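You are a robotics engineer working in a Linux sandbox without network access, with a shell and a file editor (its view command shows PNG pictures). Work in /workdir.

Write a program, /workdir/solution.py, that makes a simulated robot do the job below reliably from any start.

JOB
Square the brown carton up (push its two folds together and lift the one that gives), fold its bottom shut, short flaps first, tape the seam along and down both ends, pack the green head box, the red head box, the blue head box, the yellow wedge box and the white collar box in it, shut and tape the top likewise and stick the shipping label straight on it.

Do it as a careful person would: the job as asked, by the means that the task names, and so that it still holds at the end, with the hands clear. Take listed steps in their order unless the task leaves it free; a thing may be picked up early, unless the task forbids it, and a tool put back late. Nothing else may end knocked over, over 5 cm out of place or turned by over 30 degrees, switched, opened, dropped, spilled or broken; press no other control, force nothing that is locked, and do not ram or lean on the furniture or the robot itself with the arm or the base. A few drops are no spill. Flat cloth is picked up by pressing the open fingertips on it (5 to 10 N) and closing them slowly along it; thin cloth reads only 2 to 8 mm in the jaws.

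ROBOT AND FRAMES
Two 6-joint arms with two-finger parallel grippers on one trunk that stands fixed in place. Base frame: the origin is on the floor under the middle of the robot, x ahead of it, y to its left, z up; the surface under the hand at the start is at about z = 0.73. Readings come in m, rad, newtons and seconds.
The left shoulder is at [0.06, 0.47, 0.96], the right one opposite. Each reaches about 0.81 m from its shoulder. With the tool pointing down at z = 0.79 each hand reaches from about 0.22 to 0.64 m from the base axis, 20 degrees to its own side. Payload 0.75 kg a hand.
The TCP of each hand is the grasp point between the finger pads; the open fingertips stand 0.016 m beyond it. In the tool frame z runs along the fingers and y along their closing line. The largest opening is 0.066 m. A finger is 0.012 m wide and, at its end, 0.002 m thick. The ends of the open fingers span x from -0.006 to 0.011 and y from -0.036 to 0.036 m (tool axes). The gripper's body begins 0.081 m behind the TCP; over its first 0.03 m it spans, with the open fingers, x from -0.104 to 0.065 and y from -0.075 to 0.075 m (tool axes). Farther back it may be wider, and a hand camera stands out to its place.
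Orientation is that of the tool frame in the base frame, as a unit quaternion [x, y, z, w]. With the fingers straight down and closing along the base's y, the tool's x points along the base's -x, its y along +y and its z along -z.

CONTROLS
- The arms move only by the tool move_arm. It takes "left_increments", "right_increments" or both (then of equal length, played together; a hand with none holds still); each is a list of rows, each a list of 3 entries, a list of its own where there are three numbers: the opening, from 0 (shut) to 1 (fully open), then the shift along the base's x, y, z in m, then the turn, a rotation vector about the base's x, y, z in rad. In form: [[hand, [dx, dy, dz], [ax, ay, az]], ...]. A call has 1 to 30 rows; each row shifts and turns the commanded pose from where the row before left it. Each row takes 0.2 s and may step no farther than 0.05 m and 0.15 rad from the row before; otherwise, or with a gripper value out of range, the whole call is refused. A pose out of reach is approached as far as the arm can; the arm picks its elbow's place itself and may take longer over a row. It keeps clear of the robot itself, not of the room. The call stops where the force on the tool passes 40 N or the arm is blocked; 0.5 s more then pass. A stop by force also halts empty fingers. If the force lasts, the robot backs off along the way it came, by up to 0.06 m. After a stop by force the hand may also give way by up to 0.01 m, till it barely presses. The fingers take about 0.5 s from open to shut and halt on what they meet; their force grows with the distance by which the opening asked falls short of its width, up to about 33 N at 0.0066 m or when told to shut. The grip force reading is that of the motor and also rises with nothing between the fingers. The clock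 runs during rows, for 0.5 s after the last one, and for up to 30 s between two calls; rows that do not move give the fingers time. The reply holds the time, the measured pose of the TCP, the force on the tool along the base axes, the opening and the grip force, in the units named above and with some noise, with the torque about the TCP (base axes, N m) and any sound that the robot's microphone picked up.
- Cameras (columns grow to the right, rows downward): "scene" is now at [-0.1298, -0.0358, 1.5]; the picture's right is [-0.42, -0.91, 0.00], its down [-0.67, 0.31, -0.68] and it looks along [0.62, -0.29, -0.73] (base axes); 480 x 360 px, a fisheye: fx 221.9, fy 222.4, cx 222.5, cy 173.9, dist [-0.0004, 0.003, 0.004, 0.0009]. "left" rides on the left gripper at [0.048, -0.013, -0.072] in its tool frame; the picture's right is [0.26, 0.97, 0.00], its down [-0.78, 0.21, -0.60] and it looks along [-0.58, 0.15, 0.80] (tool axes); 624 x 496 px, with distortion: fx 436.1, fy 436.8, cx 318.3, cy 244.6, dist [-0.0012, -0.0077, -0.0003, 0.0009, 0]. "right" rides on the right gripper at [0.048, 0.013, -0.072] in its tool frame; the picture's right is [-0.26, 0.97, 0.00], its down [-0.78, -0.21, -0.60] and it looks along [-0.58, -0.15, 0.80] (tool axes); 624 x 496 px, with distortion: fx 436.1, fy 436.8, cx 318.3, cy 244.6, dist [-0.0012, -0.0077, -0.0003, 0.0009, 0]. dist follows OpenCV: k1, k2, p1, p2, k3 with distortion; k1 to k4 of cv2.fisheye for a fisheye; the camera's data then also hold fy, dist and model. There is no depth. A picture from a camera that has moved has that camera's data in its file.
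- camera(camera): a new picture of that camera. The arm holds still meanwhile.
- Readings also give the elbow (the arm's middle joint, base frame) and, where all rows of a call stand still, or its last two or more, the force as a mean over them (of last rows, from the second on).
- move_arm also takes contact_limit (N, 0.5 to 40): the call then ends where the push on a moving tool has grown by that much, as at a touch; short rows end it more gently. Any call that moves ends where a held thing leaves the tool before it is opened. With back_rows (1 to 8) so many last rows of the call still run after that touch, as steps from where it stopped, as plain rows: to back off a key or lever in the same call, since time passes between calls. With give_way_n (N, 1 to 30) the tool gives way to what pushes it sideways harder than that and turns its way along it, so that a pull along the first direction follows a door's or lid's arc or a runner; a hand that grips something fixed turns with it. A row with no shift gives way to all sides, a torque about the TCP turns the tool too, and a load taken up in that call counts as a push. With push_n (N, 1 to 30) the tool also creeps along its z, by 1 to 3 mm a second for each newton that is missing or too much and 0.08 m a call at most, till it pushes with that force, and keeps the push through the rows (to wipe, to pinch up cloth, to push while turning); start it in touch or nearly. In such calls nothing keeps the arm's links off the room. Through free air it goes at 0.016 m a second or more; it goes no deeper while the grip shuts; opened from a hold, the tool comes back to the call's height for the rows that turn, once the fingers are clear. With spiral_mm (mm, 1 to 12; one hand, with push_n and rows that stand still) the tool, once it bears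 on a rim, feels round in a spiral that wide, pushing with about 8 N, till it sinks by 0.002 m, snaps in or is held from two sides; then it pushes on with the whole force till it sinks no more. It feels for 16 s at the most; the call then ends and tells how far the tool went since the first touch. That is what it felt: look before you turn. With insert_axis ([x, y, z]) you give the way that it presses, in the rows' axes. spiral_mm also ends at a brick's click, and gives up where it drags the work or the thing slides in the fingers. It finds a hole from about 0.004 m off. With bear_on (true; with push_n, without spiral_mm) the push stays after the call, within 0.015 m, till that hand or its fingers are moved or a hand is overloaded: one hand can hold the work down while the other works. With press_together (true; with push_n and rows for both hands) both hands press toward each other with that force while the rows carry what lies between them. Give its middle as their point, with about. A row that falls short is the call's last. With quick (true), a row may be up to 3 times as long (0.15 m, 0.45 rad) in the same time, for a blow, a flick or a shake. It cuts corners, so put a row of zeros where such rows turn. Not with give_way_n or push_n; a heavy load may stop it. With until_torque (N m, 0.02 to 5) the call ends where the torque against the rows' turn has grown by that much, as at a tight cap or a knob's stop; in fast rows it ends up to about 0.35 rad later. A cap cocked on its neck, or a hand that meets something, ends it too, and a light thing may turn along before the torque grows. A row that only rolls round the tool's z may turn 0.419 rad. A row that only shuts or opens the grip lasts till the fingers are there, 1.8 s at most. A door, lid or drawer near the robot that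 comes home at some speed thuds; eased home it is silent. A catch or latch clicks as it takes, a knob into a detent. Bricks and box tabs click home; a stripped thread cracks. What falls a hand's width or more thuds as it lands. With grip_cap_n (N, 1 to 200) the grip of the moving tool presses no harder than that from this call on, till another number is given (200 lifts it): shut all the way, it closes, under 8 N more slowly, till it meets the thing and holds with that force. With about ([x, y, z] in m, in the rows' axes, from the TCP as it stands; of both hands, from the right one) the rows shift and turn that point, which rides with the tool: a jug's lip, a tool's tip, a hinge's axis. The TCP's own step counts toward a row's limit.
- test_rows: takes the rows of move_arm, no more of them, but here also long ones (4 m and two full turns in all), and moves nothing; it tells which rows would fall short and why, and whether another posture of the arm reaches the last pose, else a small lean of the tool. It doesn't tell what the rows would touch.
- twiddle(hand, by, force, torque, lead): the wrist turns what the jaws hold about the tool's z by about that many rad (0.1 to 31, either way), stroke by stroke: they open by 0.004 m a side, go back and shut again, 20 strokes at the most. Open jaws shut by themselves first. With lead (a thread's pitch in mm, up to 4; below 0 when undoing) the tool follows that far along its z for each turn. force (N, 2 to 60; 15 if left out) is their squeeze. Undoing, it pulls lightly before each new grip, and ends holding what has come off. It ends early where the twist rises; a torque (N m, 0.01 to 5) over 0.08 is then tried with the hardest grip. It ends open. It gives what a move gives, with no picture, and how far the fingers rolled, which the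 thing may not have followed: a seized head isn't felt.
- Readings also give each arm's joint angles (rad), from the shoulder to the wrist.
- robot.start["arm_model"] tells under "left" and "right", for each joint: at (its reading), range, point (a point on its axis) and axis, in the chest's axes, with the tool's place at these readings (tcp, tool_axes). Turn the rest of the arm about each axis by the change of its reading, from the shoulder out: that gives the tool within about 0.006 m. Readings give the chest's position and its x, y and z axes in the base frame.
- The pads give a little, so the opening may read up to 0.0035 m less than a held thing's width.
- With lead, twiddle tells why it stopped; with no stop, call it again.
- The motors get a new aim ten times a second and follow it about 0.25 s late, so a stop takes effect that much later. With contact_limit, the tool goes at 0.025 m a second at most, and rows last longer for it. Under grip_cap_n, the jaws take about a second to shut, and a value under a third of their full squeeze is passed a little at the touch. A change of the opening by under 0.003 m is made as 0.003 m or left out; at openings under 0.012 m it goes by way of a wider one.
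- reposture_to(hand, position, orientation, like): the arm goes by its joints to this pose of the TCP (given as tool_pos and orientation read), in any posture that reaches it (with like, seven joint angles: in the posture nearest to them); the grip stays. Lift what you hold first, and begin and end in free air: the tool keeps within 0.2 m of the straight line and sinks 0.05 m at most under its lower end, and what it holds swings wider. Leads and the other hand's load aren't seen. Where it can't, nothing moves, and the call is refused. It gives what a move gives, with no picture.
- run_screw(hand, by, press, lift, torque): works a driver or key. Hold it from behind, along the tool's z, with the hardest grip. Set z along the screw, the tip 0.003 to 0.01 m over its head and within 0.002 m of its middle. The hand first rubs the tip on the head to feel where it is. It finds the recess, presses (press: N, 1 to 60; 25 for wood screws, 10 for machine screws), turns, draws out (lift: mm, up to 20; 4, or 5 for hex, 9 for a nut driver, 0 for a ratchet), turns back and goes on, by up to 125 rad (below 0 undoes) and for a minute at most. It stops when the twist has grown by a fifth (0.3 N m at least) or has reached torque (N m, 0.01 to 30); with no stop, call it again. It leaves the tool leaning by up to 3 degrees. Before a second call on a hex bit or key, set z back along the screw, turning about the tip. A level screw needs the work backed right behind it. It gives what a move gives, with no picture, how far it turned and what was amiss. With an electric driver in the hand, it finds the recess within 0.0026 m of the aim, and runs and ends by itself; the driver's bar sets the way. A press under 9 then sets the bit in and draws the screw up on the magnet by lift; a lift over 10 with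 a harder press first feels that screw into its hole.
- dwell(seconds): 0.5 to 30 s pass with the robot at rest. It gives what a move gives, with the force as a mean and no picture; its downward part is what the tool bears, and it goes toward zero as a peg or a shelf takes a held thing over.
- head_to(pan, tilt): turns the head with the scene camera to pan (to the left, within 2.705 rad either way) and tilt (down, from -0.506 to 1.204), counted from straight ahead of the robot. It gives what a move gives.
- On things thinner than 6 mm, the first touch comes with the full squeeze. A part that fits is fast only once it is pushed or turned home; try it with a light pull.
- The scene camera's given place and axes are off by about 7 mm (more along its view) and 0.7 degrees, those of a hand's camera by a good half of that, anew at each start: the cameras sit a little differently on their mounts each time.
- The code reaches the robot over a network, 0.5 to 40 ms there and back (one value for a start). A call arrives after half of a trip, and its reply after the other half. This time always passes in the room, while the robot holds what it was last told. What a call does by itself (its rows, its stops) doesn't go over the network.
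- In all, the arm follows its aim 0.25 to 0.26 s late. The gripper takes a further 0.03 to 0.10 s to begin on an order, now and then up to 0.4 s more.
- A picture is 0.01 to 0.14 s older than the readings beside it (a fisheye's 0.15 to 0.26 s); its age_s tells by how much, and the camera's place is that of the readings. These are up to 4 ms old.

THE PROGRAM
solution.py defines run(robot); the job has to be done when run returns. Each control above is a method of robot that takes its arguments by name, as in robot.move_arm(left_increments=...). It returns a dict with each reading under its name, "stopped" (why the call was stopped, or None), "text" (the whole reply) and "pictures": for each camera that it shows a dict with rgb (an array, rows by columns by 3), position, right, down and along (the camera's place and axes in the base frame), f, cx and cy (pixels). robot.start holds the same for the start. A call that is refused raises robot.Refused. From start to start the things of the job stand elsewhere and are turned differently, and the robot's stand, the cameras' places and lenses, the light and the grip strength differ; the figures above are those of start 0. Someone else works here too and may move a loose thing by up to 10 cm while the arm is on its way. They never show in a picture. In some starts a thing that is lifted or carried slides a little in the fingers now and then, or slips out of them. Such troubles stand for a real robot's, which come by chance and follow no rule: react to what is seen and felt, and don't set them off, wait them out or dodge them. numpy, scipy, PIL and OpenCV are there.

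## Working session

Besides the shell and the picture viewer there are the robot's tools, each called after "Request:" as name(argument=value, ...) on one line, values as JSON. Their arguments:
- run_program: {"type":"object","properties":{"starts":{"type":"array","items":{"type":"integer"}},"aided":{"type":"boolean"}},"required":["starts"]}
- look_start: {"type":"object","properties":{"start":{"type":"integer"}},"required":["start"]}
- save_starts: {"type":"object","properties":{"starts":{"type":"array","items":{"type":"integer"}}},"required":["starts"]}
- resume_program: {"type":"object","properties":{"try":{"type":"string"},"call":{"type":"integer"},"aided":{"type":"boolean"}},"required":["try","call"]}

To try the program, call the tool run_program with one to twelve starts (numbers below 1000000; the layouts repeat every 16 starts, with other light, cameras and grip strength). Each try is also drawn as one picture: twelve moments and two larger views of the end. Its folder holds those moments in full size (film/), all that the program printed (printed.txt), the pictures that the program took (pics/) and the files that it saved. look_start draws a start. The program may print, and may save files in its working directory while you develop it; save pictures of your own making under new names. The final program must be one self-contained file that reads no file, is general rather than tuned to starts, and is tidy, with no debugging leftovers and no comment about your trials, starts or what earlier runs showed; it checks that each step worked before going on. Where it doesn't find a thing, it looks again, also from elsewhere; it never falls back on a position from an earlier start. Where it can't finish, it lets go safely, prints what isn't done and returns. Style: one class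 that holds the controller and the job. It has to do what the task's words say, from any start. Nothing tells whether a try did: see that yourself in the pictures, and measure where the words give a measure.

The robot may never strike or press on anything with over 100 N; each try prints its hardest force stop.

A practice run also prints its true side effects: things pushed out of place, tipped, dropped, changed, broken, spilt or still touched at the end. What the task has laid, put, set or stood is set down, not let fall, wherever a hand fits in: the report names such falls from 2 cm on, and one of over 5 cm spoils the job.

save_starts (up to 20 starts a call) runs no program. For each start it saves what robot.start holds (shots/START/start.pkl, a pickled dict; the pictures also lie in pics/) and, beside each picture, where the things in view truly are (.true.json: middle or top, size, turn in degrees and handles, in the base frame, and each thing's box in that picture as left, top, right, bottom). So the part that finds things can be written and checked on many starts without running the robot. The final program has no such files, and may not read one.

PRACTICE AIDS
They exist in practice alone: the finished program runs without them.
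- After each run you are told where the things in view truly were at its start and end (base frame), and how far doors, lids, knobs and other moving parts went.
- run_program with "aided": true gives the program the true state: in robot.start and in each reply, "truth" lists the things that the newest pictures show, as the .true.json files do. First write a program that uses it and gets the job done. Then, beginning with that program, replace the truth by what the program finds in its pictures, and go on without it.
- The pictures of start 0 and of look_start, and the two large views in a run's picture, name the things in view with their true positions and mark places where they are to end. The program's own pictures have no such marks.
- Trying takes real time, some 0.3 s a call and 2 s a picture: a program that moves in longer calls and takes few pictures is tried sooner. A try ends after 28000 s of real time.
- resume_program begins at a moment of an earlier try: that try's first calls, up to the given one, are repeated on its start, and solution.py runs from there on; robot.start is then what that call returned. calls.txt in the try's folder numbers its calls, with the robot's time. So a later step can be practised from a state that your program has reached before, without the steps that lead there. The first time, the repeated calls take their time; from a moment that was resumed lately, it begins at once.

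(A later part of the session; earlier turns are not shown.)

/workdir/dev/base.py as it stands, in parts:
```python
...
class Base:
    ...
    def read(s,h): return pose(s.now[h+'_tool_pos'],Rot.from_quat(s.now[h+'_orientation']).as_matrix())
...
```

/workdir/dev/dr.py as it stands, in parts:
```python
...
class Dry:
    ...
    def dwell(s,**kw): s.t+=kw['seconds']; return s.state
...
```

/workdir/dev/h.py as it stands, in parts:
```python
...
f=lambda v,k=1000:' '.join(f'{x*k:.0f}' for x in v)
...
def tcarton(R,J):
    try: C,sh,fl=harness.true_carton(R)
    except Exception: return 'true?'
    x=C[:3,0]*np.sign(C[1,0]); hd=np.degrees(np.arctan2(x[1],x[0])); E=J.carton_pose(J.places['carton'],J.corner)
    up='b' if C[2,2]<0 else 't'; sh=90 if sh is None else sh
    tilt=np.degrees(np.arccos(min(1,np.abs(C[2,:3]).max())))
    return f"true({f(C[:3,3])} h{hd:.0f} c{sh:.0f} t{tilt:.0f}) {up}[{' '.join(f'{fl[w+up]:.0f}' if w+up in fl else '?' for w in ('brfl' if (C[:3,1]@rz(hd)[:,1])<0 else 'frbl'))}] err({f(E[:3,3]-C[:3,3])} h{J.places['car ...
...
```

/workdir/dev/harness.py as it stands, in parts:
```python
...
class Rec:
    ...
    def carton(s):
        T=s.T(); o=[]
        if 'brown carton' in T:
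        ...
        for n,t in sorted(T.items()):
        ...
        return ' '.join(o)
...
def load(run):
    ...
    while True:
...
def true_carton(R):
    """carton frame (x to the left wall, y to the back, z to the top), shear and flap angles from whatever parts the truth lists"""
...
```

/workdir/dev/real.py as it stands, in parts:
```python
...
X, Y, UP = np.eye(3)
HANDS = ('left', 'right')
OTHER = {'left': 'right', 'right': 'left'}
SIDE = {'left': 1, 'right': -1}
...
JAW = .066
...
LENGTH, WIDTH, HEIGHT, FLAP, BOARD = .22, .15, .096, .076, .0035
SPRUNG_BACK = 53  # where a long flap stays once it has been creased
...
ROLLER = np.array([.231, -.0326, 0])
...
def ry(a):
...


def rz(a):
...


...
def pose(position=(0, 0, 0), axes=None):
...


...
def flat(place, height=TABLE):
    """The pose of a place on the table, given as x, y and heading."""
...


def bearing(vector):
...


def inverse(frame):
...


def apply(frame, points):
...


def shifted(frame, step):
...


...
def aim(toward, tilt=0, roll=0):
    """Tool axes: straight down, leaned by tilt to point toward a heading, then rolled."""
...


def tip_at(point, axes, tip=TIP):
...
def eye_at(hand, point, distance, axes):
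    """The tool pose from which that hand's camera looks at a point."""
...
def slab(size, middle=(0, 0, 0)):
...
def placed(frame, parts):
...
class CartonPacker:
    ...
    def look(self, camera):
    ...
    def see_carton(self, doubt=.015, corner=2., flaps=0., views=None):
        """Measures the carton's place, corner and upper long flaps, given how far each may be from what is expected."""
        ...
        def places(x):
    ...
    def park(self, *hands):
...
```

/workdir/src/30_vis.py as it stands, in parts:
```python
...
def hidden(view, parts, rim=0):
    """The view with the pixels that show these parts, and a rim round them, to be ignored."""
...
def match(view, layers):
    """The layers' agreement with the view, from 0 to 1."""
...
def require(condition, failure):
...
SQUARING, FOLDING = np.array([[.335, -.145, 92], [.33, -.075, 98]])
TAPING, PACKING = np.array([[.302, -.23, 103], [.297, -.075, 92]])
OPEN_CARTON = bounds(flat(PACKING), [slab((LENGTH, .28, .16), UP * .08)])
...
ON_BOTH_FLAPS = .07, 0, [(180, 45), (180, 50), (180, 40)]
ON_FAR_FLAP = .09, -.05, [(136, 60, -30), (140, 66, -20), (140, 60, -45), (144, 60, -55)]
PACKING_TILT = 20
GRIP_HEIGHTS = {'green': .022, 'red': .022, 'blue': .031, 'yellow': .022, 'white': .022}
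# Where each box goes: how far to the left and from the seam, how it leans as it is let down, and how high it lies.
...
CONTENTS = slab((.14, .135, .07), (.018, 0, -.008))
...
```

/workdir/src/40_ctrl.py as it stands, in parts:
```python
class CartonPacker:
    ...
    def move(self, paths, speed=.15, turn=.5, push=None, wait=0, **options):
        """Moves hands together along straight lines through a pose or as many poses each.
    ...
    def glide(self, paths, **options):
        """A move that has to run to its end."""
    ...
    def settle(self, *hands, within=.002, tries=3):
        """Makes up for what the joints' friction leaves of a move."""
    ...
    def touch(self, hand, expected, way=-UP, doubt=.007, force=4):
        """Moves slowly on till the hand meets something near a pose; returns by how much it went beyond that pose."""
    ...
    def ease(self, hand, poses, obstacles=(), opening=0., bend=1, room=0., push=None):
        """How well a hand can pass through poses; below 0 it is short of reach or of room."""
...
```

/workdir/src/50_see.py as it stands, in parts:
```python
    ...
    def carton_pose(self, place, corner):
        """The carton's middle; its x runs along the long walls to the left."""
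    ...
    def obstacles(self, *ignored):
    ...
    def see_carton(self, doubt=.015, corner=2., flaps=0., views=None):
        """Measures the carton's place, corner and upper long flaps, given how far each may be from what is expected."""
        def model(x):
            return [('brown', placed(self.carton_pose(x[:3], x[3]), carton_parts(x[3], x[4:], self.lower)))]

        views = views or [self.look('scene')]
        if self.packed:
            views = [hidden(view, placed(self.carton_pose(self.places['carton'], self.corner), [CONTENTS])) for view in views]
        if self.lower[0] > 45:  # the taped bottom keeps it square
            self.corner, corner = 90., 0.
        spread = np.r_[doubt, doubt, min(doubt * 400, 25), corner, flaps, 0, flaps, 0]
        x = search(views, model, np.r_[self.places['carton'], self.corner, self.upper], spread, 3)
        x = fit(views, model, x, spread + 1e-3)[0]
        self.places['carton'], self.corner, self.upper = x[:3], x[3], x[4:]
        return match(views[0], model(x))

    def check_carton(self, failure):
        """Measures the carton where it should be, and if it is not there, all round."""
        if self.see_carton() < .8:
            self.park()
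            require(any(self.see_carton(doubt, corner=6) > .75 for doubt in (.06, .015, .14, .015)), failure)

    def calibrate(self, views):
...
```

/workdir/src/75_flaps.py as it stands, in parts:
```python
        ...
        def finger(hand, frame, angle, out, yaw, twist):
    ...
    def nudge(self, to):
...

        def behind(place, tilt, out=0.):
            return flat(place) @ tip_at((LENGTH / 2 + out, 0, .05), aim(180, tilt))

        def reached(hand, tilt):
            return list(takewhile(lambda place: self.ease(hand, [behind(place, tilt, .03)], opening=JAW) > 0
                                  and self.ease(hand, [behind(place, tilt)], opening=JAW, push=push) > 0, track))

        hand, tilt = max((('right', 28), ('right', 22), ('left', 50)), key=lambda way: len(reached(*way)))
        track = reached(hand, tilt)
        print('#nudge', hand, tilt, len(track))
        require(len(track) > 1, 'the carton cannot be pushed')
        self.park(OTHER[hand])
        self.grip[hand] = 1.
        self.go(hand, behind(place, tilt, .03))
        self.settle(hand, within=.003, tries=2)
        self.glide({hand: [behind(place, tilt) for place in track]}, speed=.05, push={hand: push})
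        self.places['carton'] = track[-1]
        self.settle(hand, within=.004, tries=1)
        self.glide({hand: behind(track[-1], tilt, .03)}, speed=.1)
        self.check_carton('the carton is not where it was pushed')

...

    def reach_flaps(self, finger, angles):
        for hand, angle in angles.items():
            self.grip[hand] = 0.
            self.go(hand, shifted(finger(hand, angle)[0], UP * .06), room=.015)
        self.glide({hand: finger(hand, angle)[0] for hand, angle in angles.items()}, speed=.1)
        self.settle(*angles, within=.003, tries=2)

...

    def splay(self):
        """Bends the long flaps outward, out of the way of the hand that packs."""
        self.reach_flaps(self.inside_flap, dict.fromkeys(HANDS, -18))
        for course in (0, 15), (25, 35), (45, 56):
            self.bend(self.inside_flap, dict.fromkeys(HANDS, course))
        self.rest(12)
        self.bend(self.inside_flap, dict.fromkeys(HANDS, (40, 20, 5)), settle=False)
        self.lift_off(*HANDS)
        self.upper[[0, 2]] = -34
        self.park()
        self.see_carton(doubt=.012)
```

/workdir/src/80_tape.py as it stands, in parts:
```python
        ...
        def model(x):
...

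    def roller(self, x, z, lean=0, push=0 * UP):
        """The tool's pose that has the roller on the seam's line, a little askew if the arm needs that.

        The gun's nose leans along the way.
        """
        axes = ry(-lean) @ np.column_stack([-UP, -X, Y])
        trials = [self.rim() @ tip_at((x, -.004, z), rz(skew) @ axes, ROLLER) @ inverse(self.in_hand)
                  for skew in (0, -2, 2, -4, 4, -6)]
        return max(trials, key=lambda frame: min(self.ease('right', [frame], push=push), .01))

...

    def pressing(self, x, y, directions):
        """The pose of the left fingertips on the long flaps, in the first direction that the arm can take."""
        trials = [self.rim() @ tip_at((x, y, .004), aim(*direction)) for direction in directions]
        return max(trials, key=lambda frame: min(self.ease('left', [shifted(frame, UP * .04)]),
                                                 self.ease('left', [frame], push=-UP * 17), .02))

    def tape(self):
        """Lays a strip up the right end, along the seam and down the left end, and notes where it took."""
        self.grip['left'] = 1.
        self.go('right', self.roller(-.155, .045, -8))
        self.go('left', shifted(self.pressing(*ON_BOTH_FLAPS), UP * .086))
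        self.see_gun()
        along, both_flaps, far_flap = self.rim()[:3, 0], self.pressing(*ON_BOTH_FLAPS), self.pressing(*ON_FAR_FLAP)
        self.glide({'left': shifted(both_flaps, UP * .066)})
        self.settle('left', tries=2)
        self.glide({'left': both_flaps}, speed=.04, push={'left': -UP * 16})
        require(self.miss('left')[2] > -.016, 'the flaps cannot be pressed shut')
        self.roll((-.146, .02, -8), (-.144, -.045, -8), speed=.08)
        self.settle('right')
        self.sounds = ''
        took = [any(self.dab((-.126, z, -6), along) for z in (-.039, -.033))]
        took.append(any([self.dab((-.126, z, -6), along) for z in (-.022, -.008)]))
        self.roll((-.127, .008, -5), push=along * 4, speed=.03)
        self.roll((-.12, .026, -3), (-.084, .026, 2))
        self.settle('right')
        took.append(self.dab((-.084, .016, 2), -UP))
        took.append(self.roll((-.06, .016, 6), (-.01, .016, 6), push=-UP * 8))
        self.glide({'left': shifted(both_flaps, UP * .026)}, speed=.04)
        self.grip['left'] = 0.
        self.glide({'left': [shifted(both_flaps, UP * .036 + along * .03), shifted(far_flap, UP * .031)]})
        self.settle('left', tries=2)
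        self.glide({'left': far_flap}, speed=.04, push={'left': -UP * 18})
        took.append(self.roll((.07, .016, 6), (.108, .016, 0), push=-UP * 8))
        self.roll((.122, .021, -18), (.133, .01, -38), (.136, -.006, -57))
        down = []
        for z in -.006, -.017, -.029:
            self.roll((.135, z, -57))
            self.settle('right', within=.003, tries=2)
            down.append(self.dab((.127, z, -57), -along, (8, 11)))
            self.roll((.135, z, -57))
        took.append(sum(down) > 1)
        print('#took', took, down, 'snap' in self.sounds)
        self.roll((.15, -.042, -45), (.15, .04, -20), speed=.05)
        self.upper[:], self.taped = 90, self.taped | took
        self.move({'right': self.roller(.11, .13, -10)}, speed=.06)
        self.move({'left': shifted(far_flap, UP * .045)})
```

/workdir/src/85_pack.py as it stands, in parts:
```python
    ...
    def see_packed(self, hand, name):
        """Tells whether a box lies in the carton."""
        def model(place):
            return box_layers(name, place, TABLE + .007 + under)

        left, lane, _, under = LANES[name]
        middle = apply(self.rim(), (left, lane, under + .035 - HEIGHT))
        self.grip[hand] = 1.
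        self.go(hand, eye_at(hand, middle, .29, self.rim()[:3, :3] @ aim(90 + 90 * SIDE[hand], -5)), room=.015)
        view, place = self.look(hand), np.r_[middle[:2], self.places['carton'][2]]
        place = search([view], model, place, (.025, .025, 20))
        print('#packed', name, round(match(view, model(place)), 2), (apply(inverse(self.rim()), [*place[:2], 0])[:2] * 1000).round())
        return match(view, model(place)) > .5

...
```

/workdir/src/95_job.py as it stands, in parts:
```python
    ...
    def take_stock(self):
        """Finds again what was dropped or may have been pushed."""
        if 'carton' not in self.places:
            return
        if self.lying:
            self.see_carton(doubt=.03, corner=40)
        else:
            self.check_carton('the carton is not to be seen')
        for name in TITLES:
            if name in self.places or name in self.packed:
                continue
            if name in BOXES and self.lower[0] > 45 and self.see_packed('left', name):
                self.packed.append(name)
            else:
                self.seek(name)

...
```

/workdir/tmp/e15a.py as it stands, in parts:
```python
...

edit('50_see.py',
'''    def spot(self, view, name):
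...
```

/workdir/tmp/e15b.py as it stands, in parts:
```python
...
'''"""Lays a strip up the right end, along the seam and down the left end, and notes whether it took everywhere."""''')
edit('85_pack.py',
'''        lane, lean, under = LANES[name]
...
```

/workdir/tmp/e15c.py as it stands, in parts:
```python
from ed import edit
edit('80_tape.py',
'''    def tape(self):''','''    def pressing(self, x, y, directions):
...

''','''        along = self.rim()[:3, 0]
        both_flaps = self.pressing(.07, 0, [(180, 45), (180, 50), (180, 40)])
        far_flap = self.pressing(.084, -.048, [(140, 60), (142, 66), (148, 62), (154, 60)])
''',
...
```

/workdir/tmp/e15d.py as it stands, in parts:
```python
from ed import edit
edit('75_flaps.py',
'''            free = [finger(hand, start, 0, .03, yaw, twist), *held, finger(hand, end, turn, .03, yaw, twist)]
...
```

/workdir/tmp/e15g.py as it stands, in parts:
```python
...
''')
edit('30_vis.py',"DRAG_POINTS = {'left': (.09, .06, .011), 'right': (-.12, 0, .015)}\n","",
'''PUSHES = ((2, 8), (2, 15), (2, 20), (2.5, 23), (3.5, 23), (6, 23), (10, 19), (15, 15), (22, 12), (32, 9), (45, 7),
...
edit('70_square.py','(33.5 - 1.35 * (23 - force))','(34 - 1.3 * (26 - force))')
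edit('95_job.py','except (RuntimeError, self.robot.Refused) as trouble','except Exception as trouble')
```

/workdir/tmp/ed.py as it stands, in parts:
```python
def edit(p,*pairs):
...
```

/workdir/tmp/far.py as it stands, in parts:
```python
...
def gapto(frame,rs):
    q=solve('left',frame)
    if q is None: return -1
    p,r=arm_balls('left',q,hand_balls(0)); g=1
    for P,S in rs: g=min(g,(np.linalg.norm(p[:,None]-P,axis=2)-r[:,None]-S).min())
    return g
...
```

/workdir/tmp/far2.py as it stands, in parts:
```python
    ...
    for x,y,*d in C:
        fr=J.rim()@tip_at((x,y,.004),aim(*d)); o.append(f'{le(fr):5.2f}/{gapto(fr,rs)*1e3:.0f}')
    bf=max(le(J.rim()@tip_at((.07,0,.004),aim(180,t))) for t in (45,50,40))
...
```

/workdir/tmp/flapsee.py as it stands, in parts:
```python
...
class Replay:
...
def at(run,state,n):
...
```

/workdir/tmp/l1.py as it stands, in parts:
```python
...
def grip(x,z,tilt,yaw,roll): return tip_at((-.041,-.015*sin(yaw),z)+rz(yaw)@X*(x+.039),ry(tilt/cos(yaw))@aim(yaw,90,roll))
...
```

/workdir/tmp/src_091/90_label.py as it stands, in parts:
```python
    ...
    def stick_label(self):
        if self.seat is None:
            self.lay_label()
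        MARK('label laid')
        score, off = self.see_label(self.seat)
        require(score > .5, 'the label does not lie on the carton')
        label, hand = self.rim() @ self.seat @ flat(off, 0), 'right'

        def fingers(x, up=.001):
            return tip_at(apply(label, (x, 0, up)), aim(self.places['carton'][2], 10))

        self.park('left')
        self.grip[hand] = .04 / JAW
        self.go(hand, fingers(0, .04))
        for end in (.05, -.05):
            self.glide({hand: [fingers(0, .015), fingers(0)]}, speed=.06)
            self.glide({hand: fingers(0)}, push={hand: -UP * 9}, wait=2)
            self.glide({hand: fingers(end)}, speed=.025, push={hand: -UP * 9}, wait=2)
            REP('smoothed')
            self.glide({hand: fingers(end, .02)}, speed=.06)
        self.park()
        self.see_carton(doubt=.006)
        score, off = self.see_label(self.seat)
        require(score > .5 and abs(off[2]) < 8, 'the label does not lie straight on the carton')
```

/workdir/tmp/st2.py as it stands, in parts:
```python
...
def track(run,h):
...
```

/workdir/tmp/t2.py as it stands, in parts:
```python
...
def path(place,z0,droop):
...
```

```bash
cd /workdir; cat > tmp/q2.py <<'E'
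from flapsee import *
for d in sorted(glob.glob('/workdir/runs/09[156]*')):
    run=os.path.basename(d); txt=open(d+'/printed.txt').read()
    ms=list(re.finditer(r'^(\d+) \(-0.01, 0.016, 6\) 8 L\(([-\d ]+)\).*\n(?:.*\n){0,3}?(\d+) \(0.108, 0.016, 0\) 8 L\(([-\d ]+)\) e\(([-\d ]+)\) F\(([-\d ]+)\)(?:.*\n){8,32}?(\d+) \(0.15, 0.04, -20\)',txt,re.M))
    if not ms: continue
    L={c[0]:c for c in load(run)}; R=Replay(list(L.values()),int(ms[0][1]))
    for m in ms[:3]:
        o=[]
        for n,p in ((m[1],m[2]),(m[3],m[4])):
            R.truth=L[int(n)][3]['truth']
            try: C=harness.true_carton(R)[0]
            except Exception: continue
            x=C[:3,0]*np.sign(C[1,0]); W=pose(C[:3,3]+UP*.048,rz(bearing(x))); o.append(f(apply(inverse(W),np.array(p.split(),float)/1000)))
        n=int(m[7])+2
        print(run[:3],run[9:],m[3],'both',*o[:1],'| far',*o[1:],'F',m[6],'| lift F',f(L[n][3]['left_wrist_force'],1),'dz',round((L[n][3]['left_tool_pos'][2]-L[n-1][3]['left_tool_pos'][2])*1e3))
E
cd tmp; python3 q2.py
```

```text
095 16 216 both 73 1 7 | far 84 -48 9 F 4 -6 27 | lift F -0 0 -1 dz 40
095 16 473 both 73 16 8 | far 90 -33 9 F -1 0 25 | lift F -0 0 -3 dz 43
095 16 513 both 73 19 7 | far 92 -34 9 F 0 1 26 | lift F -0 -1 -1 dz 35
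096 16 217 both 73 7 8 | far 95 -43 10 F 0 1 29 | lift F -0 -0 -2 dz 36
096 16 459 both 77 6 7 | far 96 -44 7 F -6 9 27 | lift F 2 -6 -15 dz 1
096 18 237 both 80 -2 8 | far 101 -50 10 F 1 -1 28 | lift F -0 0 -2 dz 42
096 19 234 both 71 -1 11 | far 90 -49 13 F -2 7 29 | lift F 2 -3 -2 dz 39
096 25 260 both 81 12 8 | far 100 -41 10 F 2 1 29 | lift F -0 -0 -2 dz 40
096 26 251 both 74 -1 8 | far 93 -53 9 F 2 -1 28 | lift F 0 0 -2 dz 42
096 26 512 both 78 1 8 | far 98 -49 8 F -7 12 27 | lift F 1 -0 -2 dz 40
096 27 226 both 77 -1 8 | far 97 -50 11 F 3 -0 30 | lift F 3 -3 -1 dz 43
```

```bash
cd /workdir; grep -h "#packed" runs/096_start{18,26,19,27,16,25}/printed.txt | awk '{printf "%s %s %s%s%s; ", $2,$3,$4,$5,$6} END{print ""}'; cat > tmp/insp.py <<'E'
from flapsee import *
def go(run,state,upper,place=None,ns=None):
    L=load(run); ls=[c[0] for c in L if c[1]=='camera' and c[2]['camera']=='left']; ss=[c[0] for c in L if c[1]=='camera' and c[2]['camera']=='scene']
    nl=ns or ls[-1]; nsn=max(s for s in ss if s<nl)
    R,J=at(run,state,nsn); v0=J.look('scene'); R2=Replay(L,nl); J.robot=R2; J.reply=R2.start; v1=J.look('left')
    R2.truth=list({t['name']:t for k in (nsn,nl) for t in R.L[k][3]['truth']}.values())
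    C=harness.true_carton(R2)[0]; x=C[:3,0]*np.sign(C[1,0]); true=np.r_[C[:2,3],bearing(x)]
    for off in (.05,0,0),(-.03,.02,10),(0,0,0):
        J.places['carton']=true+off; J.upper=np.array(upper,float); J.corner=90; t=time.time()
        for doubt,flaps in SEQ: m=J.see_carton(doubt,flaps=flaps,views=[v0,v1])
        print(run[9:],f'{m:.2f}',tcarton(R2,J)[22:],round(time.time()-t,1))
SEQ=(.05,45),(.02,30),(.008,10)
for a in [('096_start20',262,(53,92,53,92)),('096_start21',148,(53,92,53,92)),('096_start24',282,(53,92,53,92)),('096_start17',146,(53,92,53,92)),('096_start18',432,(53,92,53,92))]: go(*a)
E
cd tmp; python3 insp.py
```

```text
green 0.66 [6.45.]; red 0.6 [5.-42.]; blue 0.48 [-10.1.]; blue 0.58 [-14.-1.]; yellow 0.9 [21.43.]; white 0.86 [13.-42.]; green 0.75 [11.44.]; red 0.67 [-13.-46.]; blue 0.48 [-7.-2.]; blue 0.61 [-13.-7.]; yellow 0.93 [21.39.]; white 0.87 [20.-43.]; green 0.7 [7.48.]; red 0.73 [-13.-47.]; blue 0.57 [-26.-4.]; yellow 0.91 [22.42.]; white 0.89 [18.-42.]; green 0.72 [7.48.]; red 0.65 [-16.-44.]; blue 0.55 [-21.-0.]; yellow 0.82 [25.44.]; white 0.83 [15.-42.]; green 0.75 [13.48.]; red 0.75 [7.-44.]; blue 0.6 [-9.0.]; yellow 0.93 [23.44.]; white 0.9 [20.-41.]; green 0.76 [8.46.]; red 0.63 [17.-42.]; blue 0.57 [-1.1.]; yellow 0.93 [23.43.]; white 0.86 [19.-43.]; 
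20 0.95 89 t0) b[53 ? 53 96] err(-6 3 0 h-1) est c89 [98 92 56 92] 2.3
20 0.94 89 t0) b[53 ? 53 96] err(-6 2 0 h-1) est c90 [99 92 55 92] 1.9
20 0.95 89 t0) b[53 ? 53 96] err(-6 3 0 h-1) est c89 [98 92 56 92] 2.0
21 0.93 87 t0) b[20 97 44 95] err(-8 -18 -0 h-1) est c92 [21 92 44 92] 2.1
21 0.93 87 t0) b[20 97 44 95] err(-8 -18 -0 h-0) est c92 [21 92 44 92] 2.1
21 0.93 87 t0) b[20 97 44 95] err(-8 -18 -0 h-1) est c92 [21 92 44 92] 2.0
24 0.80 c2 t0) t[0 ? 0 0] err(-41 73 118 h-0) est c87 [112 92 19 92] 1.5
24 0.81 c2 t0) t[0 ? 0 0] err(-41 73 118 h0) est c84 [107 92 34 92] 1.5
24 0.80 c2 t0) t[0 ? 0 0] err(-61 48 118 h-26) est c101 [100 92 -15 92] 1.5
17 0.81 1 t0) b[1 6 1 71] err(7 -3 -0 h-10) est c94 [7 92 12 92] 2.5
17 0.81 1 t0) b[1 6 1 71] err(8 -3 -0 h-5) est c97 [6 92 14 92] 2.7
17 0.81 1 t0) b[1 6 1 71] err(7 -3 -0 h-10) est c94 [7 92 12 92] 2.0
18 0.88 c91 t0) t[53 96 52 88] err(1 8 0 h1) est c90 [63 92 51 92] 1.6
18 0.88 c91 t0) t[53 96 52 88] err(1 8 0 h1) est c90 [64 92 51 92] 1.6
18 0.88 c91 t0) t[53 96 52 88] err(1 7 0 h1) est c90 [64 92 51 92] 1.6
```

```bash
cd /workdir/tmp; python3 - <<'E'
from ed import edit
s=open('../src/75_flaps.py').read()
a=s.index("    def reach_flaps(self"); b=s.index("    def splay(self)")
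new='''    def end_wall(self, hand, angle):
        """The same for a fingertip that keeps the empty carton from sliding while the flap across from it is folded."""
        s, rim = SIDE[hand], self.rim()
        point = (s * (LENGTH / 2 + .006 + .0006 * max(0, -angle)), .022, -.02)
        return rim @ tip_at(point, aim(90 + 90 * s, 35, -90 * s)), rim[:3, 0] * -s * np.interp(angle, *BRACING)

    def near_wall(self, _, angle):
        rim, point = self.rim(), (.005, WIDTH / 2 + .007 + .0006 * max(0, -angle), -.02)
        return rim @ tip_at(point, aim(232, 55)), rim[:3, 1] * -np.interp(angle, *BRACING)

    def reach_flaps(self, finger, angles, brace=None):
        frames = {hand: finger(hand, angle)[0] for hand, angle in angles.items()}
        if brace:
            frames.update({OTHER[hand]: brace(OTHER[hand], -20)[0] for hand in angles})
        for hand, frame in frames.items():
            self.grip[hand] = 0.
            self.go(hand, shifted(frame, UP * .06), room=.015)
        self.glide(frames, speed=.1)
        self.settle(*frames, within=.003, tries=2)

    def bend(self, finger, angles, brace=None, settle=True):
        """Takes fingertips through lists of flap angles; if there is one only, the other may brace the carton."""
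        steps = {hand: [finger(hand, angle) for angle in course] for hand, course in angles.items()}
        if brace:
            steps.update({OTHER[hand]: [brace(OTHER[hand], angle) for angle in course] for hand, course in angles.items()})
        self.glide({hand: [frame for frame, _ in course] for hand, course in steps.items()}, speed=.06,
                   push={hand: [force for _, force in course] for hand, course in steps.items()})
        if settle:
            self.settle(*angles, within=.005, tries=2)
        REP(str({h: round(a[-1]) for h, a in angles.items()}))

    def lift_off(self, *hands):
        self.glide({hand: shifted(self.goal[hand], UP * .06) for hand in hands}, speed=.1)

    def rest(self, seconds):
        self.reply = self.robot.dwell(seconds=seconds)

    def crease_short_flaps(self, *hands):
        """Bends short flaps on as far as they go, and holds them there."""
        bending = hands
        for angle in 115, 128, 140, 150:
            self.bend(self.short_flap, dict.fromkeys(bending, [angle]), settle=False)
            bending = [hand for hand in bending if np.linalg.norm(self.reply[hand + '_wrist_force']) < 17]
            require(self.packed or angle > 130 or len(bending) == 2, 'a short flap does not go down')
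            if not bending:
                break
        self.settle(*bending, within=.005, tries=1)
        self.rest(20)
        self.bend(self.short_flap, dict.fromkeys(hands, (115, 95, 80)), settle=False)
        self.lift_off(*hands)

    def fold_short_flaps(self):
        """Creases the short flaps so far that they stay down.

        The empty carton is light, so each is folded against the other hand. In the packed carton the left flap
        has no room to be creased, and is held till a long flap lies over it.
        """
        def fold(hands, brace=None):
            for course in (0, 15, 30, 45), (60, 75, 90, 100):
                self.bend(self.short_flap, dict.fromkeys(hands, course), brace)

        if self.packed:
            self.reach_flaps(self.short_flap, dict.fromkeys(HANDS, -20))
            fold(HANDS)
            self.crease_short_flaps('right')
        else:
            self.reach_flaps(self.short_flap, {'right': -20}, self.end_wall)
            fold(['right'], self.end_wall)
            self.bend(self.short_flap, {'right': [-20]}, self.end_wall, settle=False)
            self.bend(self.short_flap, {'left': [-20]}, self.end_wall)
            fold(['left'], self.end_wall)
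            self.bend(self.short_flap, {'right': (-20, 30, 70, 100)})
            self.crease_short_flaps(*HANDS)
        self.upper[[1, 3]] = 92

    def fold_long_flap(self, hand, brace=None):
        """Folds a long flap and holds it shut."""
        outside = min(self.upper[1 + SIDE[hand]] - 15, 20)
        self.reach_flaps(self.long_flap, {hand: outside}, brace)
        for course in np.linspace(outside, 20, 5), (35, 52), (60, 75):
            self.bend(self.long_flap, {hand: course}, brace)
        self.bend(self.long_flap, {hand: [90]}, brace, settle=False)
        self.upper[1 + SIDE[hand]] = SPRUNG_BACK

    def shut_flaps(self):
        if max(self.upper[[0, 2]]) < SPRUNG_BACK:
            self.fold_short_flaps()
        self.see_carton(doubt=.012)
        braced = not self.packed and self.upper[0] < SPRUNG_BACK
        self.fold_long_flap('right', self.near_wall if braced else None)
        if braced:
            self.glide({'left': self.near_wall('left', -30)[0]})
        self.lift_off('left')
        if self.packed:
            self.see_carton(doubt=.02)
        self.fold_long_flap('left')
        self.rest(10)
        self.bend(self.long_flap, dict.fromkeys(HANDS, (70, 45)), settle=False)
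        self.glide({hand: [shifted(self.goal[hand], UP * .05 + self.rim()[:3, 0] * s * out) for out in (0, .1)]
                    for hand, s in SIDE.items()}, speed=.1)
        self.inspect_carton('the carton is not where its flaps were folded')
        require(min(self.upper[[0, 2]]) >= SPRUNG_BACK, 'the long flaps do not stay folded')

'''
s=s[:a]+new+s[b:]
open('../src/75_flaps.py','w').write(s)
edit('75_flaps.py','''        def behind(place, tilt, out=0.):
            return flat(place) @ tip_at((LENGTH / 2 + out, 0, .05), aim(180, tilt))
''','''        def behind(place, tilt, out=0.):
            return flat(place) @ tip_at((LENGTH / 2 + .008 + out, 0, .068 + out), aim(180, tilt))
''','''self.ease(hand, [behind(place, tilt, .03)], opening=JAW)''','''self.ease(hand, [behind(place, tilt, .018)], opening=JAW)''',
'''max((('right', 28), ('right', 22), ('left', 50)), key''','''max((('right', 28), ('right', 22), ('left', 50), ('left', 42)), key''',
'''        self.go(hand, behind(place, tilt, .03))''','''        self.go(hand, behind(place, tilt, .018))''',
'''        self.glide({hand: behind(track[-1], tilt, .03)}, speed=.1)
''','''        self.glide({hand: behind(track[-1], tilt, .018)}, speed=.1)
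''')
edit('30_vis.py','''PACKING_TILT = 20
''','''BRACING = (-3, 20, 45, 90), (0, 5.5, 6, 0)  # a flap's angle, and the force that then keeps the empty carton in place
PACKING_TILT = 20
''','[[.302, -.23, 103]','[[.297, -.23, 103]',
'[(136, 60, -30), (140, 66, -20), (140, 60, -45), (144, 60, -55)]','[(136, 68, 0), (139, 65, 0), (142, 66, -15), (145, 62, -40)]')
edit('50_see.py','''        if self.packed:
            views = [hidden(view, placed(self.carton_pose(self.places['carton'], self.corner), [CONTENTS])) for view in views]
''','''        if self.packed:
            others = [CONTENTS] if self.seat is None else placed(self.seat, [slab((.15, .11, .002), UP * HEIGHT / 2)])
            views = [hidden(view, placed(self.carton_pose(self.places['carton'], self.corner), others)) for view in views]
''','''        """Measures the carton where it should be, and if it is not there, all round."""
        if self.see_carton() < .8:
            self.park()
            require(any(self.see_carton(doubt, corner=6) > .75 for doubt in (.06, .015, .14, .015)), failure)
''','''        """Measures the standing carton where it should be, and if it is not there, all round."""
        if self.see_carton() < .8:
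            self.inspect_carton(failure)

    def inspect_carton(self, failure):
        """Finds the standing carton and how its long flaps stand, with the head and from its left end."""
        if self.see_carton() < .8:
            self.park()
            any(self.see_carton(doubt, corner=6) > .75 for doubt in (.06, .015, .14, .015))
        self.grip['left'] = 1.
        ends = [eye_at('left', self.rim()[:3, 3], .33, self.rim()[:3, :3] @ aim(180 + turn, 28)) for turn in (0, -20, 20, -45, 45)]
        self.go('left', max(ends, key=lambda frame: min(self.ease('left', [frame], self.obstacles(), JAW), .1)))
        views, loose = [self.look('scene'), self.look('left')], not self.taped.any()
        for doubt, flaps in (.05, 45), (.02, 30):
            self.see_carton(doubt, flaps=flaps * loose, views=views)
        if loose:
            self.upper[[0, 2]] = [SPRUNG_BACK if angle > 38 else angle for angle in self.upper[[0, 2]]]
        require(self.see_carton(.008, views=views) > .75, failure)
''')
edit('85_pack.py',"return match(view, model(place)) > .5","return match(view, model(place)) > .35")
edit('95_job.py',"            self.check_carton('the carton is not to be seen')","            self.inspect_carton('the carton is not to be seen')")
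edit('80_tape.py','''        axes = ry(-lean) @ np.column_stack([-UP, -X, Y])
        trials = [self.rim() @ tip_at((x, -.004, z), rz(skew) @ axes, ROLLER) @ inverse(self.in_hand)
''','''        axes = rz(np.interp(x, (.108, .133), (0, self.veer()))) @ ry(-lean) @ np.column_stack([-UP, -X, Y])
        trials = [self.rim() @ tip_at((x, -.004, z), rz(skew) @ axes, ROLLER) @ inverse(self.in_hand)
''','''    def roller(self, x, z''','''    def veer(self):
        """How far both hands turn at the left end to make up for the carton's heading, as they have little reach to spare."""
        return np.clip(TAPING[2] + 1 - self.places['carton'][2], 0, 7)

    def roller(self, x, z''','''    def pressing(self, x, y, directions):''','''    def pressing(self, x, y, directions, veer=0):''',
'''tip_at((x, y, .004), aim(*direction))''','''tip_at((x, y, .004), rz(veer) @ aim(*direction))''',
'''        along, both_flaps, far_flap = self.rim()[:3, 0], self.pressing(*ON_BOTH_FLAPS), self.pressing(*ON_FAR_FLAP)
''','''        along = self.rim()[:3, 0]
        both_flaps, far_flap = self.pressing(*ON_BOTH_FLAPS), self.pressing(*ON_FAR_FLAP, self.veer())
''','''        self.grip['left'] = 0.
''','''        self.grip['left'] = .013 / JAW
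''','''        self.glide({'left': far_flap}, speed=.04, push={'left': -UP * 18})
''','''        self.move({'left': far_flap}, speed=.04, push={'left': -UP * 16})
        require(self.reply['left_wrist_force'][2] > 8, 'the carton cannot be held down')
''','''        self.move({'left': shifted(far_flap, UP * .045)})
''','''        self.grip['left'] = .4
        self.move({'left': shifted(far_flap, UP * .035 - far_flap[:3, 2] * .02)})
''')
edit('90_label.py','''            self.glide({hand: [fingers(0, .015), fingers(0)]}, speed=.06)
            self.glide({hand: fingers(0)}, push={hand: -UP * 9}, wait=2)
            self.glide({hand: fingers(end)}, speed=.025, push={hand: -UP * 9}, wait=2)
            REP('smoothed')
            self.glide({hand: fingers(end, .02)}, speed=.06)
''','''            self.go(hand, fingers(0, .02))
            self.settle(hand, within=.003, tries=1)
            self.touch(hand, fingers(0), doubt=.012)
            self.glide({hand: self.goal[hand]}, push_n=7, wait=4)
            REP('pressed')
            self.glide({hand: shifted(self.goal[hand], label[:3, 0] * end)}, speed=.025, push_n=7, wait=2)
            REP('smoothed')
            self.lift_off(hand)
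''','''        self.go(hand, fingers(0, .04))
''','')
E
cd ..; ./mk.sh; python3 dev/dr.py | grep -v '#gap' | tail -12 | cut -c1-200; cat dev/dr.py | head -70; cd tmp; sed -i 's/^C=.*/C=[(.09,-.05,*d) for d in ON_FAR_FLAP[2]]/; s/aim(\*d))/rz(J.veer())@aim(*d))/; s/^for pl in .*/for pl in [(.297,y,h) for h in (95,103,107) for y in (-.212,-.23,-.25)]+[(x,-.23,100) for x in (.27,.28,.315)]:/' far2.py; sed -i 's/hand_balls(0)); g=1/hand_balls(.013)); g=1/' far.py; python3 far2.py
```

```text
dry ok 523.3999999999996
#ways {'left': (0, 0, 1), 'right': (0, 0, 1)} [0.1, 0.1]
#ways {'left': (3, 0, 1), 'right': (0, 0, 1)} [0.1, 0.1]
"""ideal-kinematics stand-in: python3 dev/dr.py [v]"""
import sys,re,os,io,contextlib; sys.dont_write_bytecode=True; sys.path.insert(0,'/workdir/dev')
import h; from h import *
class Dry:
    class Refused(Exception): pass
    def __init__(s): s.start=s.state=pickle.load(open('/workdir/shots/0/start.pkl','rb')); s.worst={}; s.t=0; s.last=.022
    def bind(s,J): s.J=J; s.state=dict(J.reply,heard='rip'); s.cmd=dict(J.sent); s.state.pop('truth',None)
    def q(s,h): return np.delete(np.array(s.state[h+'_joint angles']),2)
    def put(s,h,T,q):
        J=s.J; s.state=dict(s.state); s.cmd[h]=T
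        q2=q-(J.order(h,q,J.push[h])-q+J.error(h,q)); T=forward(h,q2)@inverse(forward(h,q))@T
        s.state[h+'_tool_pos']=T[:3,3]; s.state[h+'_orientation']=Rotation.from_matrix(T[:3,:3]).as_quat(); s.state[h+'_joint angles']=np.insert(q2,2,0); s.state['stopped']=None; s.state['text']=''; s.state['time_s']=round(s.t)
    def move_arm(s,**kw):
        s.t+=.5+.2*max(len(kw.get(h+'_increments',[])) for h in HANDS)
        where='/'.join(f'{f.name}:{f.lineno}' for f in traceback.extract_stack() if 'real' in f.filename and f.name not in('play','move','glide','send'))
        for h in HANDS:
            for i,(g,d,a) in enumerate(kw.get(h+'_increments',[])):
                assert np.linalg.norm(d)<=.05 and np.linalg.norm(a)<=.15 and 0<=g<=1,(g,d,a)
                T=moved(s.cmd[h],np.r_[d,a]); q0=s.q(h); q=solve(h,T,q0)
                assert q is not None and margin(q)>-.05,('DRY out of reach',where,h,i,T[:3,3],None if q is None else np.degrees(q).round())
                m=min(margin(q),abs(q[4])-.1)
                if m<.1 and m<s.worst.get((where,h),(9,))[0]: s.worst[where,h]=(round(m,2),np.degrees(q).round())
                if np.abs(q-q0).max()>.6: print('DRY jump',where,h,np.degrees(q0).round(),np.degrees(q).round())
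                s.put(h,T,q); s.state[h+'_width']=max(g*.066,s.between(h) if g==0 else 0)
        return s.state
    def between(s,h):
        J=s.J; p=s.cmd[h][:3,3]
        if len(J.load[h]): return s.last
        for k,q in J.places.items():
            if k in BOXES and np.linalg.norm(p-np.r_[q[:2],.75])<.035: s.last=BOXES[k][1]; return s.last
            if k=='gun' and np.linalg.norm(p-np.r_[q[:2],.755])<.07: s.last=.022; return .022
        return 0
    def reposture_to(s,hand,position,orientation,like):
        T=pose(position,Rotation.from_quat(orientation).as_matrix()); s.put(hand,T,solve(hand,T,np.delete(like,2))); return s.state
    def dwell(s,**kw): s.t+=kw['seconds']; return s.state
    def head_to(s,**kw): return s.state
if __name__=='__main__':
    os.makedirs('/tmp/dry',exist_ok=True); os.chdir('/tmp/dry'); h.DRY=True; import x
    D=Dry(); b=io.StringIO()
    try:
        with contextlib.redirect_stdout(b): x.run(D)
        print('dry ok',D.t)
    finally:
        print('\n'.join(l for l in b.getvalue().split('\n') if 'DRY' in l or l.startswith('#') or len(sys.argv)>1))
        for k,v in D.worst.items(): print('tight',*k,*v)
(0.297, -0.212, 95) R 0.03 0.40 both 0.27 |  0.05/7  0.11/4  0.14/1  0.18/-4
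(0.297, -0.23, 95) R 0.16 0.36 both 0.31 | -0.02/7  0.05/2  0.08/1  0.13/-4
(0.297, -0.25, 95) R 0.29 0.28 both 0.24 | -0.13/7 -0.04/2  0.01/1  0.06/-4
(0.297, -0.212, 103) R 0.06 0.16 both 0.20 |  0.13/9  0.18/7  0.21/6  0.25/1
(0.297, -0.23, 103) R 0.25 0.09 both 0.25 |  0.08/9  0.13/7  0.16/6  0.20/1
(0.297, -0.25, 103) R 0.33 0.01 both 0.27 |  0.00/9  0.06/7  0.10/6  0.14/1
(0.297, -0.212, 107) R 0.22 0.04 both 0.18 |  0.19/9  0.23/8  0.25/6  0.29/2
(0.297, -0.23, 107) R 0.30 0.02 both 0.23 |  0.14/9  0.19/8  0.21/6  0.25/2
(0.297, -0.25, 107) R 0.38 0.01 both 0.27 |  0.08/9  0.13/8  0.15/6  0.19/2
(0.27, -0.23, 100) R 0.24 0.32 both 0.23 |  0.13/8  0.18/4  0.20/4  0.24/-1
(0.28, -0.23, 100) R 0.24 0.27 both 0.24 |  0.10/8  0.15/4  0.18/4  0.22/-1
(0.315, -0.23, 100) R 0.24 0.12 both 0.30 | -0.00/8  0.06/4  0.09/4  0.14/-1
```

```bash
cd /workdir && ls && wc -l src/*.py && cat mk.sh && cat dev/x.py && cat dev/dr.py
```

```text
dev
f.sh
g.sh
mk.sh
mont.py
p.sh
pics
q.sh
runs
shots
solution.py
src
start0
t.sh
tmp
tools_view.py
v.sh
z.sh
    52 src/00_head.py
   170 src/10_geom.py
   132 src/20_kin.py
   268 src/30_vis.py
   238 src/40_ctrl.py
   193 src/50_see.py
   182 src/60_boxes.py
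   150 src/70_square.py
   226 src/75_flaps.py
   154 src/80_tape.py
    50 src/85_pack.py
   127 src/90_label.py
   136 src/95_job.py
  2078 total
#!/bin/bash
cat /workdir/src/*.py > /workdir/dev/real.py
from h import *
def run(robot):
    if 'Dry' in str(robot):
        R,J,mark,rep=begin(robot,'090_start0',53); J.see_packed=lambda *a:True; J.see_label=lambda s:(1,np.zeros(3)); real.match=lambda *a:0
        J.places['carton']=SQUARING.copy(); J.push_folds(); J.overbend(); J.corner=90; J.work(3); return
    R,J,mark,rep=auto(robot); J.work(3 if R.n else 0); ends(J); J.park(); R.head_to(pan=2.5,tilt=-.4)
"""ideal-kinematics stand-in: python3 dev/dr.py [v]"""
import sys,re,os,io,contextlib; sys.dont_write_bytecode=True; sys.path.insert(0,'/workdir/dev')
import h; from h import *
class Dry:
    class Refused(Exception): pass
    def __init__(s): s.start=s.state=pickle.load(open('/workdir/shots/0/start.pkl','rb')); s.worst={}; s.t=0; s.last=.022
    def bind(s,J): s.J=J; s.state=dict(J.reply,heard='rip'); s.cmd=dict(J.sent); s.state.pop('truth',None)
    def q(s,h): return np.delete(np.array(s.state[h+'_joint angles']),2)
    def put(s,h,T,q):
        J=s.J; s.state=dict(s.state); s.cmd[h]=T
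        q2=q-(J.order(h,q,J.push[h])-q+J.error(h,q)); T=forward(h,q2)@inverse(forward(h,q))@T
        s.state[h+'_tool_pos']=T[:3,3]; s.state[h+'_orientation']=Rotation.from_matrix(T[:3,:3]).as_quat(); s.state[h+'_joint angles']=np.insert(q2,2,0); s.state['stopped']=None; s.state['text']=''; s.state['time_s']=round(s.t)
    def move_arm(s,**kw):
        s.t+=.5+.2*max(len(kw.get(h+'_increments',[])) for h in HANDS)
        where='/'.join(f'{f.name}:{f.lineno}' for f in traceback.extract_stack() if 'real' in f.filename and f.name not in('play','move','glide','send'))
        for h in HANDS:
            for i,(g,d,a) in enumerate(kw.get(h+'_increments',[])):
                assert np.linalg.norm(d)<=.05 and np.linalg.norm(a)<=.15 and 0<=g<=1,(g,d,a)
                T=moved(s.cmd[h],np.r_[d,a]); q0=s.q(h); q=solve(h,T,q0)
                assert q is not None and margin(q)>-.05,('DRY out of reach',where,h,i,T[:3,3],None if q is None else np.degrees(q).round())
                m=min(margin(q),abs(q[4])-.1)
                if m<.1 and m<s.worst.get((where,h),(9,))[0]: s.worst[where,h]=(round(m,2),np.degrees(q).round())
                if np.abs(q-q0).max()>.6: print('DRY jump',where,h,np.degrees(q0).round(),np.degrees(q).round())
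                s.put(h,T,q); s.state[h+'_width']=max(g*.066,s.between(h) if g==0 else 0)
        return s.state
    def between(s,h):
        J=s.J; p=s.cmd[h][:3,3]
        if len(J.load[h]): return s.last
        for k,q in J.places.items():
            if k in BOXES and np.linalg.norm(p-np.r_[q[:2],.75])<.035: s.last=BOXES[k][1]; return s.last
            if k=='gun' and np.linalg.norm(p-np.r_[q[:2],.755])<.07: s.last=.022; return .022
        return 0
    def reposture_to(s,hand,position,orientation,like):
        T=pose(position,Rotation.from_quat(orientation).as_matrix()); s.put(hand,T,solve(hand,T,np.delete(like,2))); return s.state
    def dwell(s,**kw): s.t+=kw['seconds']; return s.state
    def head_to(s,**kw): return s.state
if __name__=='__main__':
    os.makedirs('/tmp/dry',exist_ok=True); os.chdir('/tmp/dry'); h.DRY=True; import x
    D=Dry(); b=io.StringIO()
    try:
        with contextlib.redirect_stdout(b): x.run(D)
        print('dry ok',D.t)
    finally:
        print('\n'.join(l for l in b.getvalue().split('\n') if 'DRY' in l or l.startswith('#') or len(sys.argv)>1))
        for k,v in D.worst.items(): print('tight',*k,*v)
```

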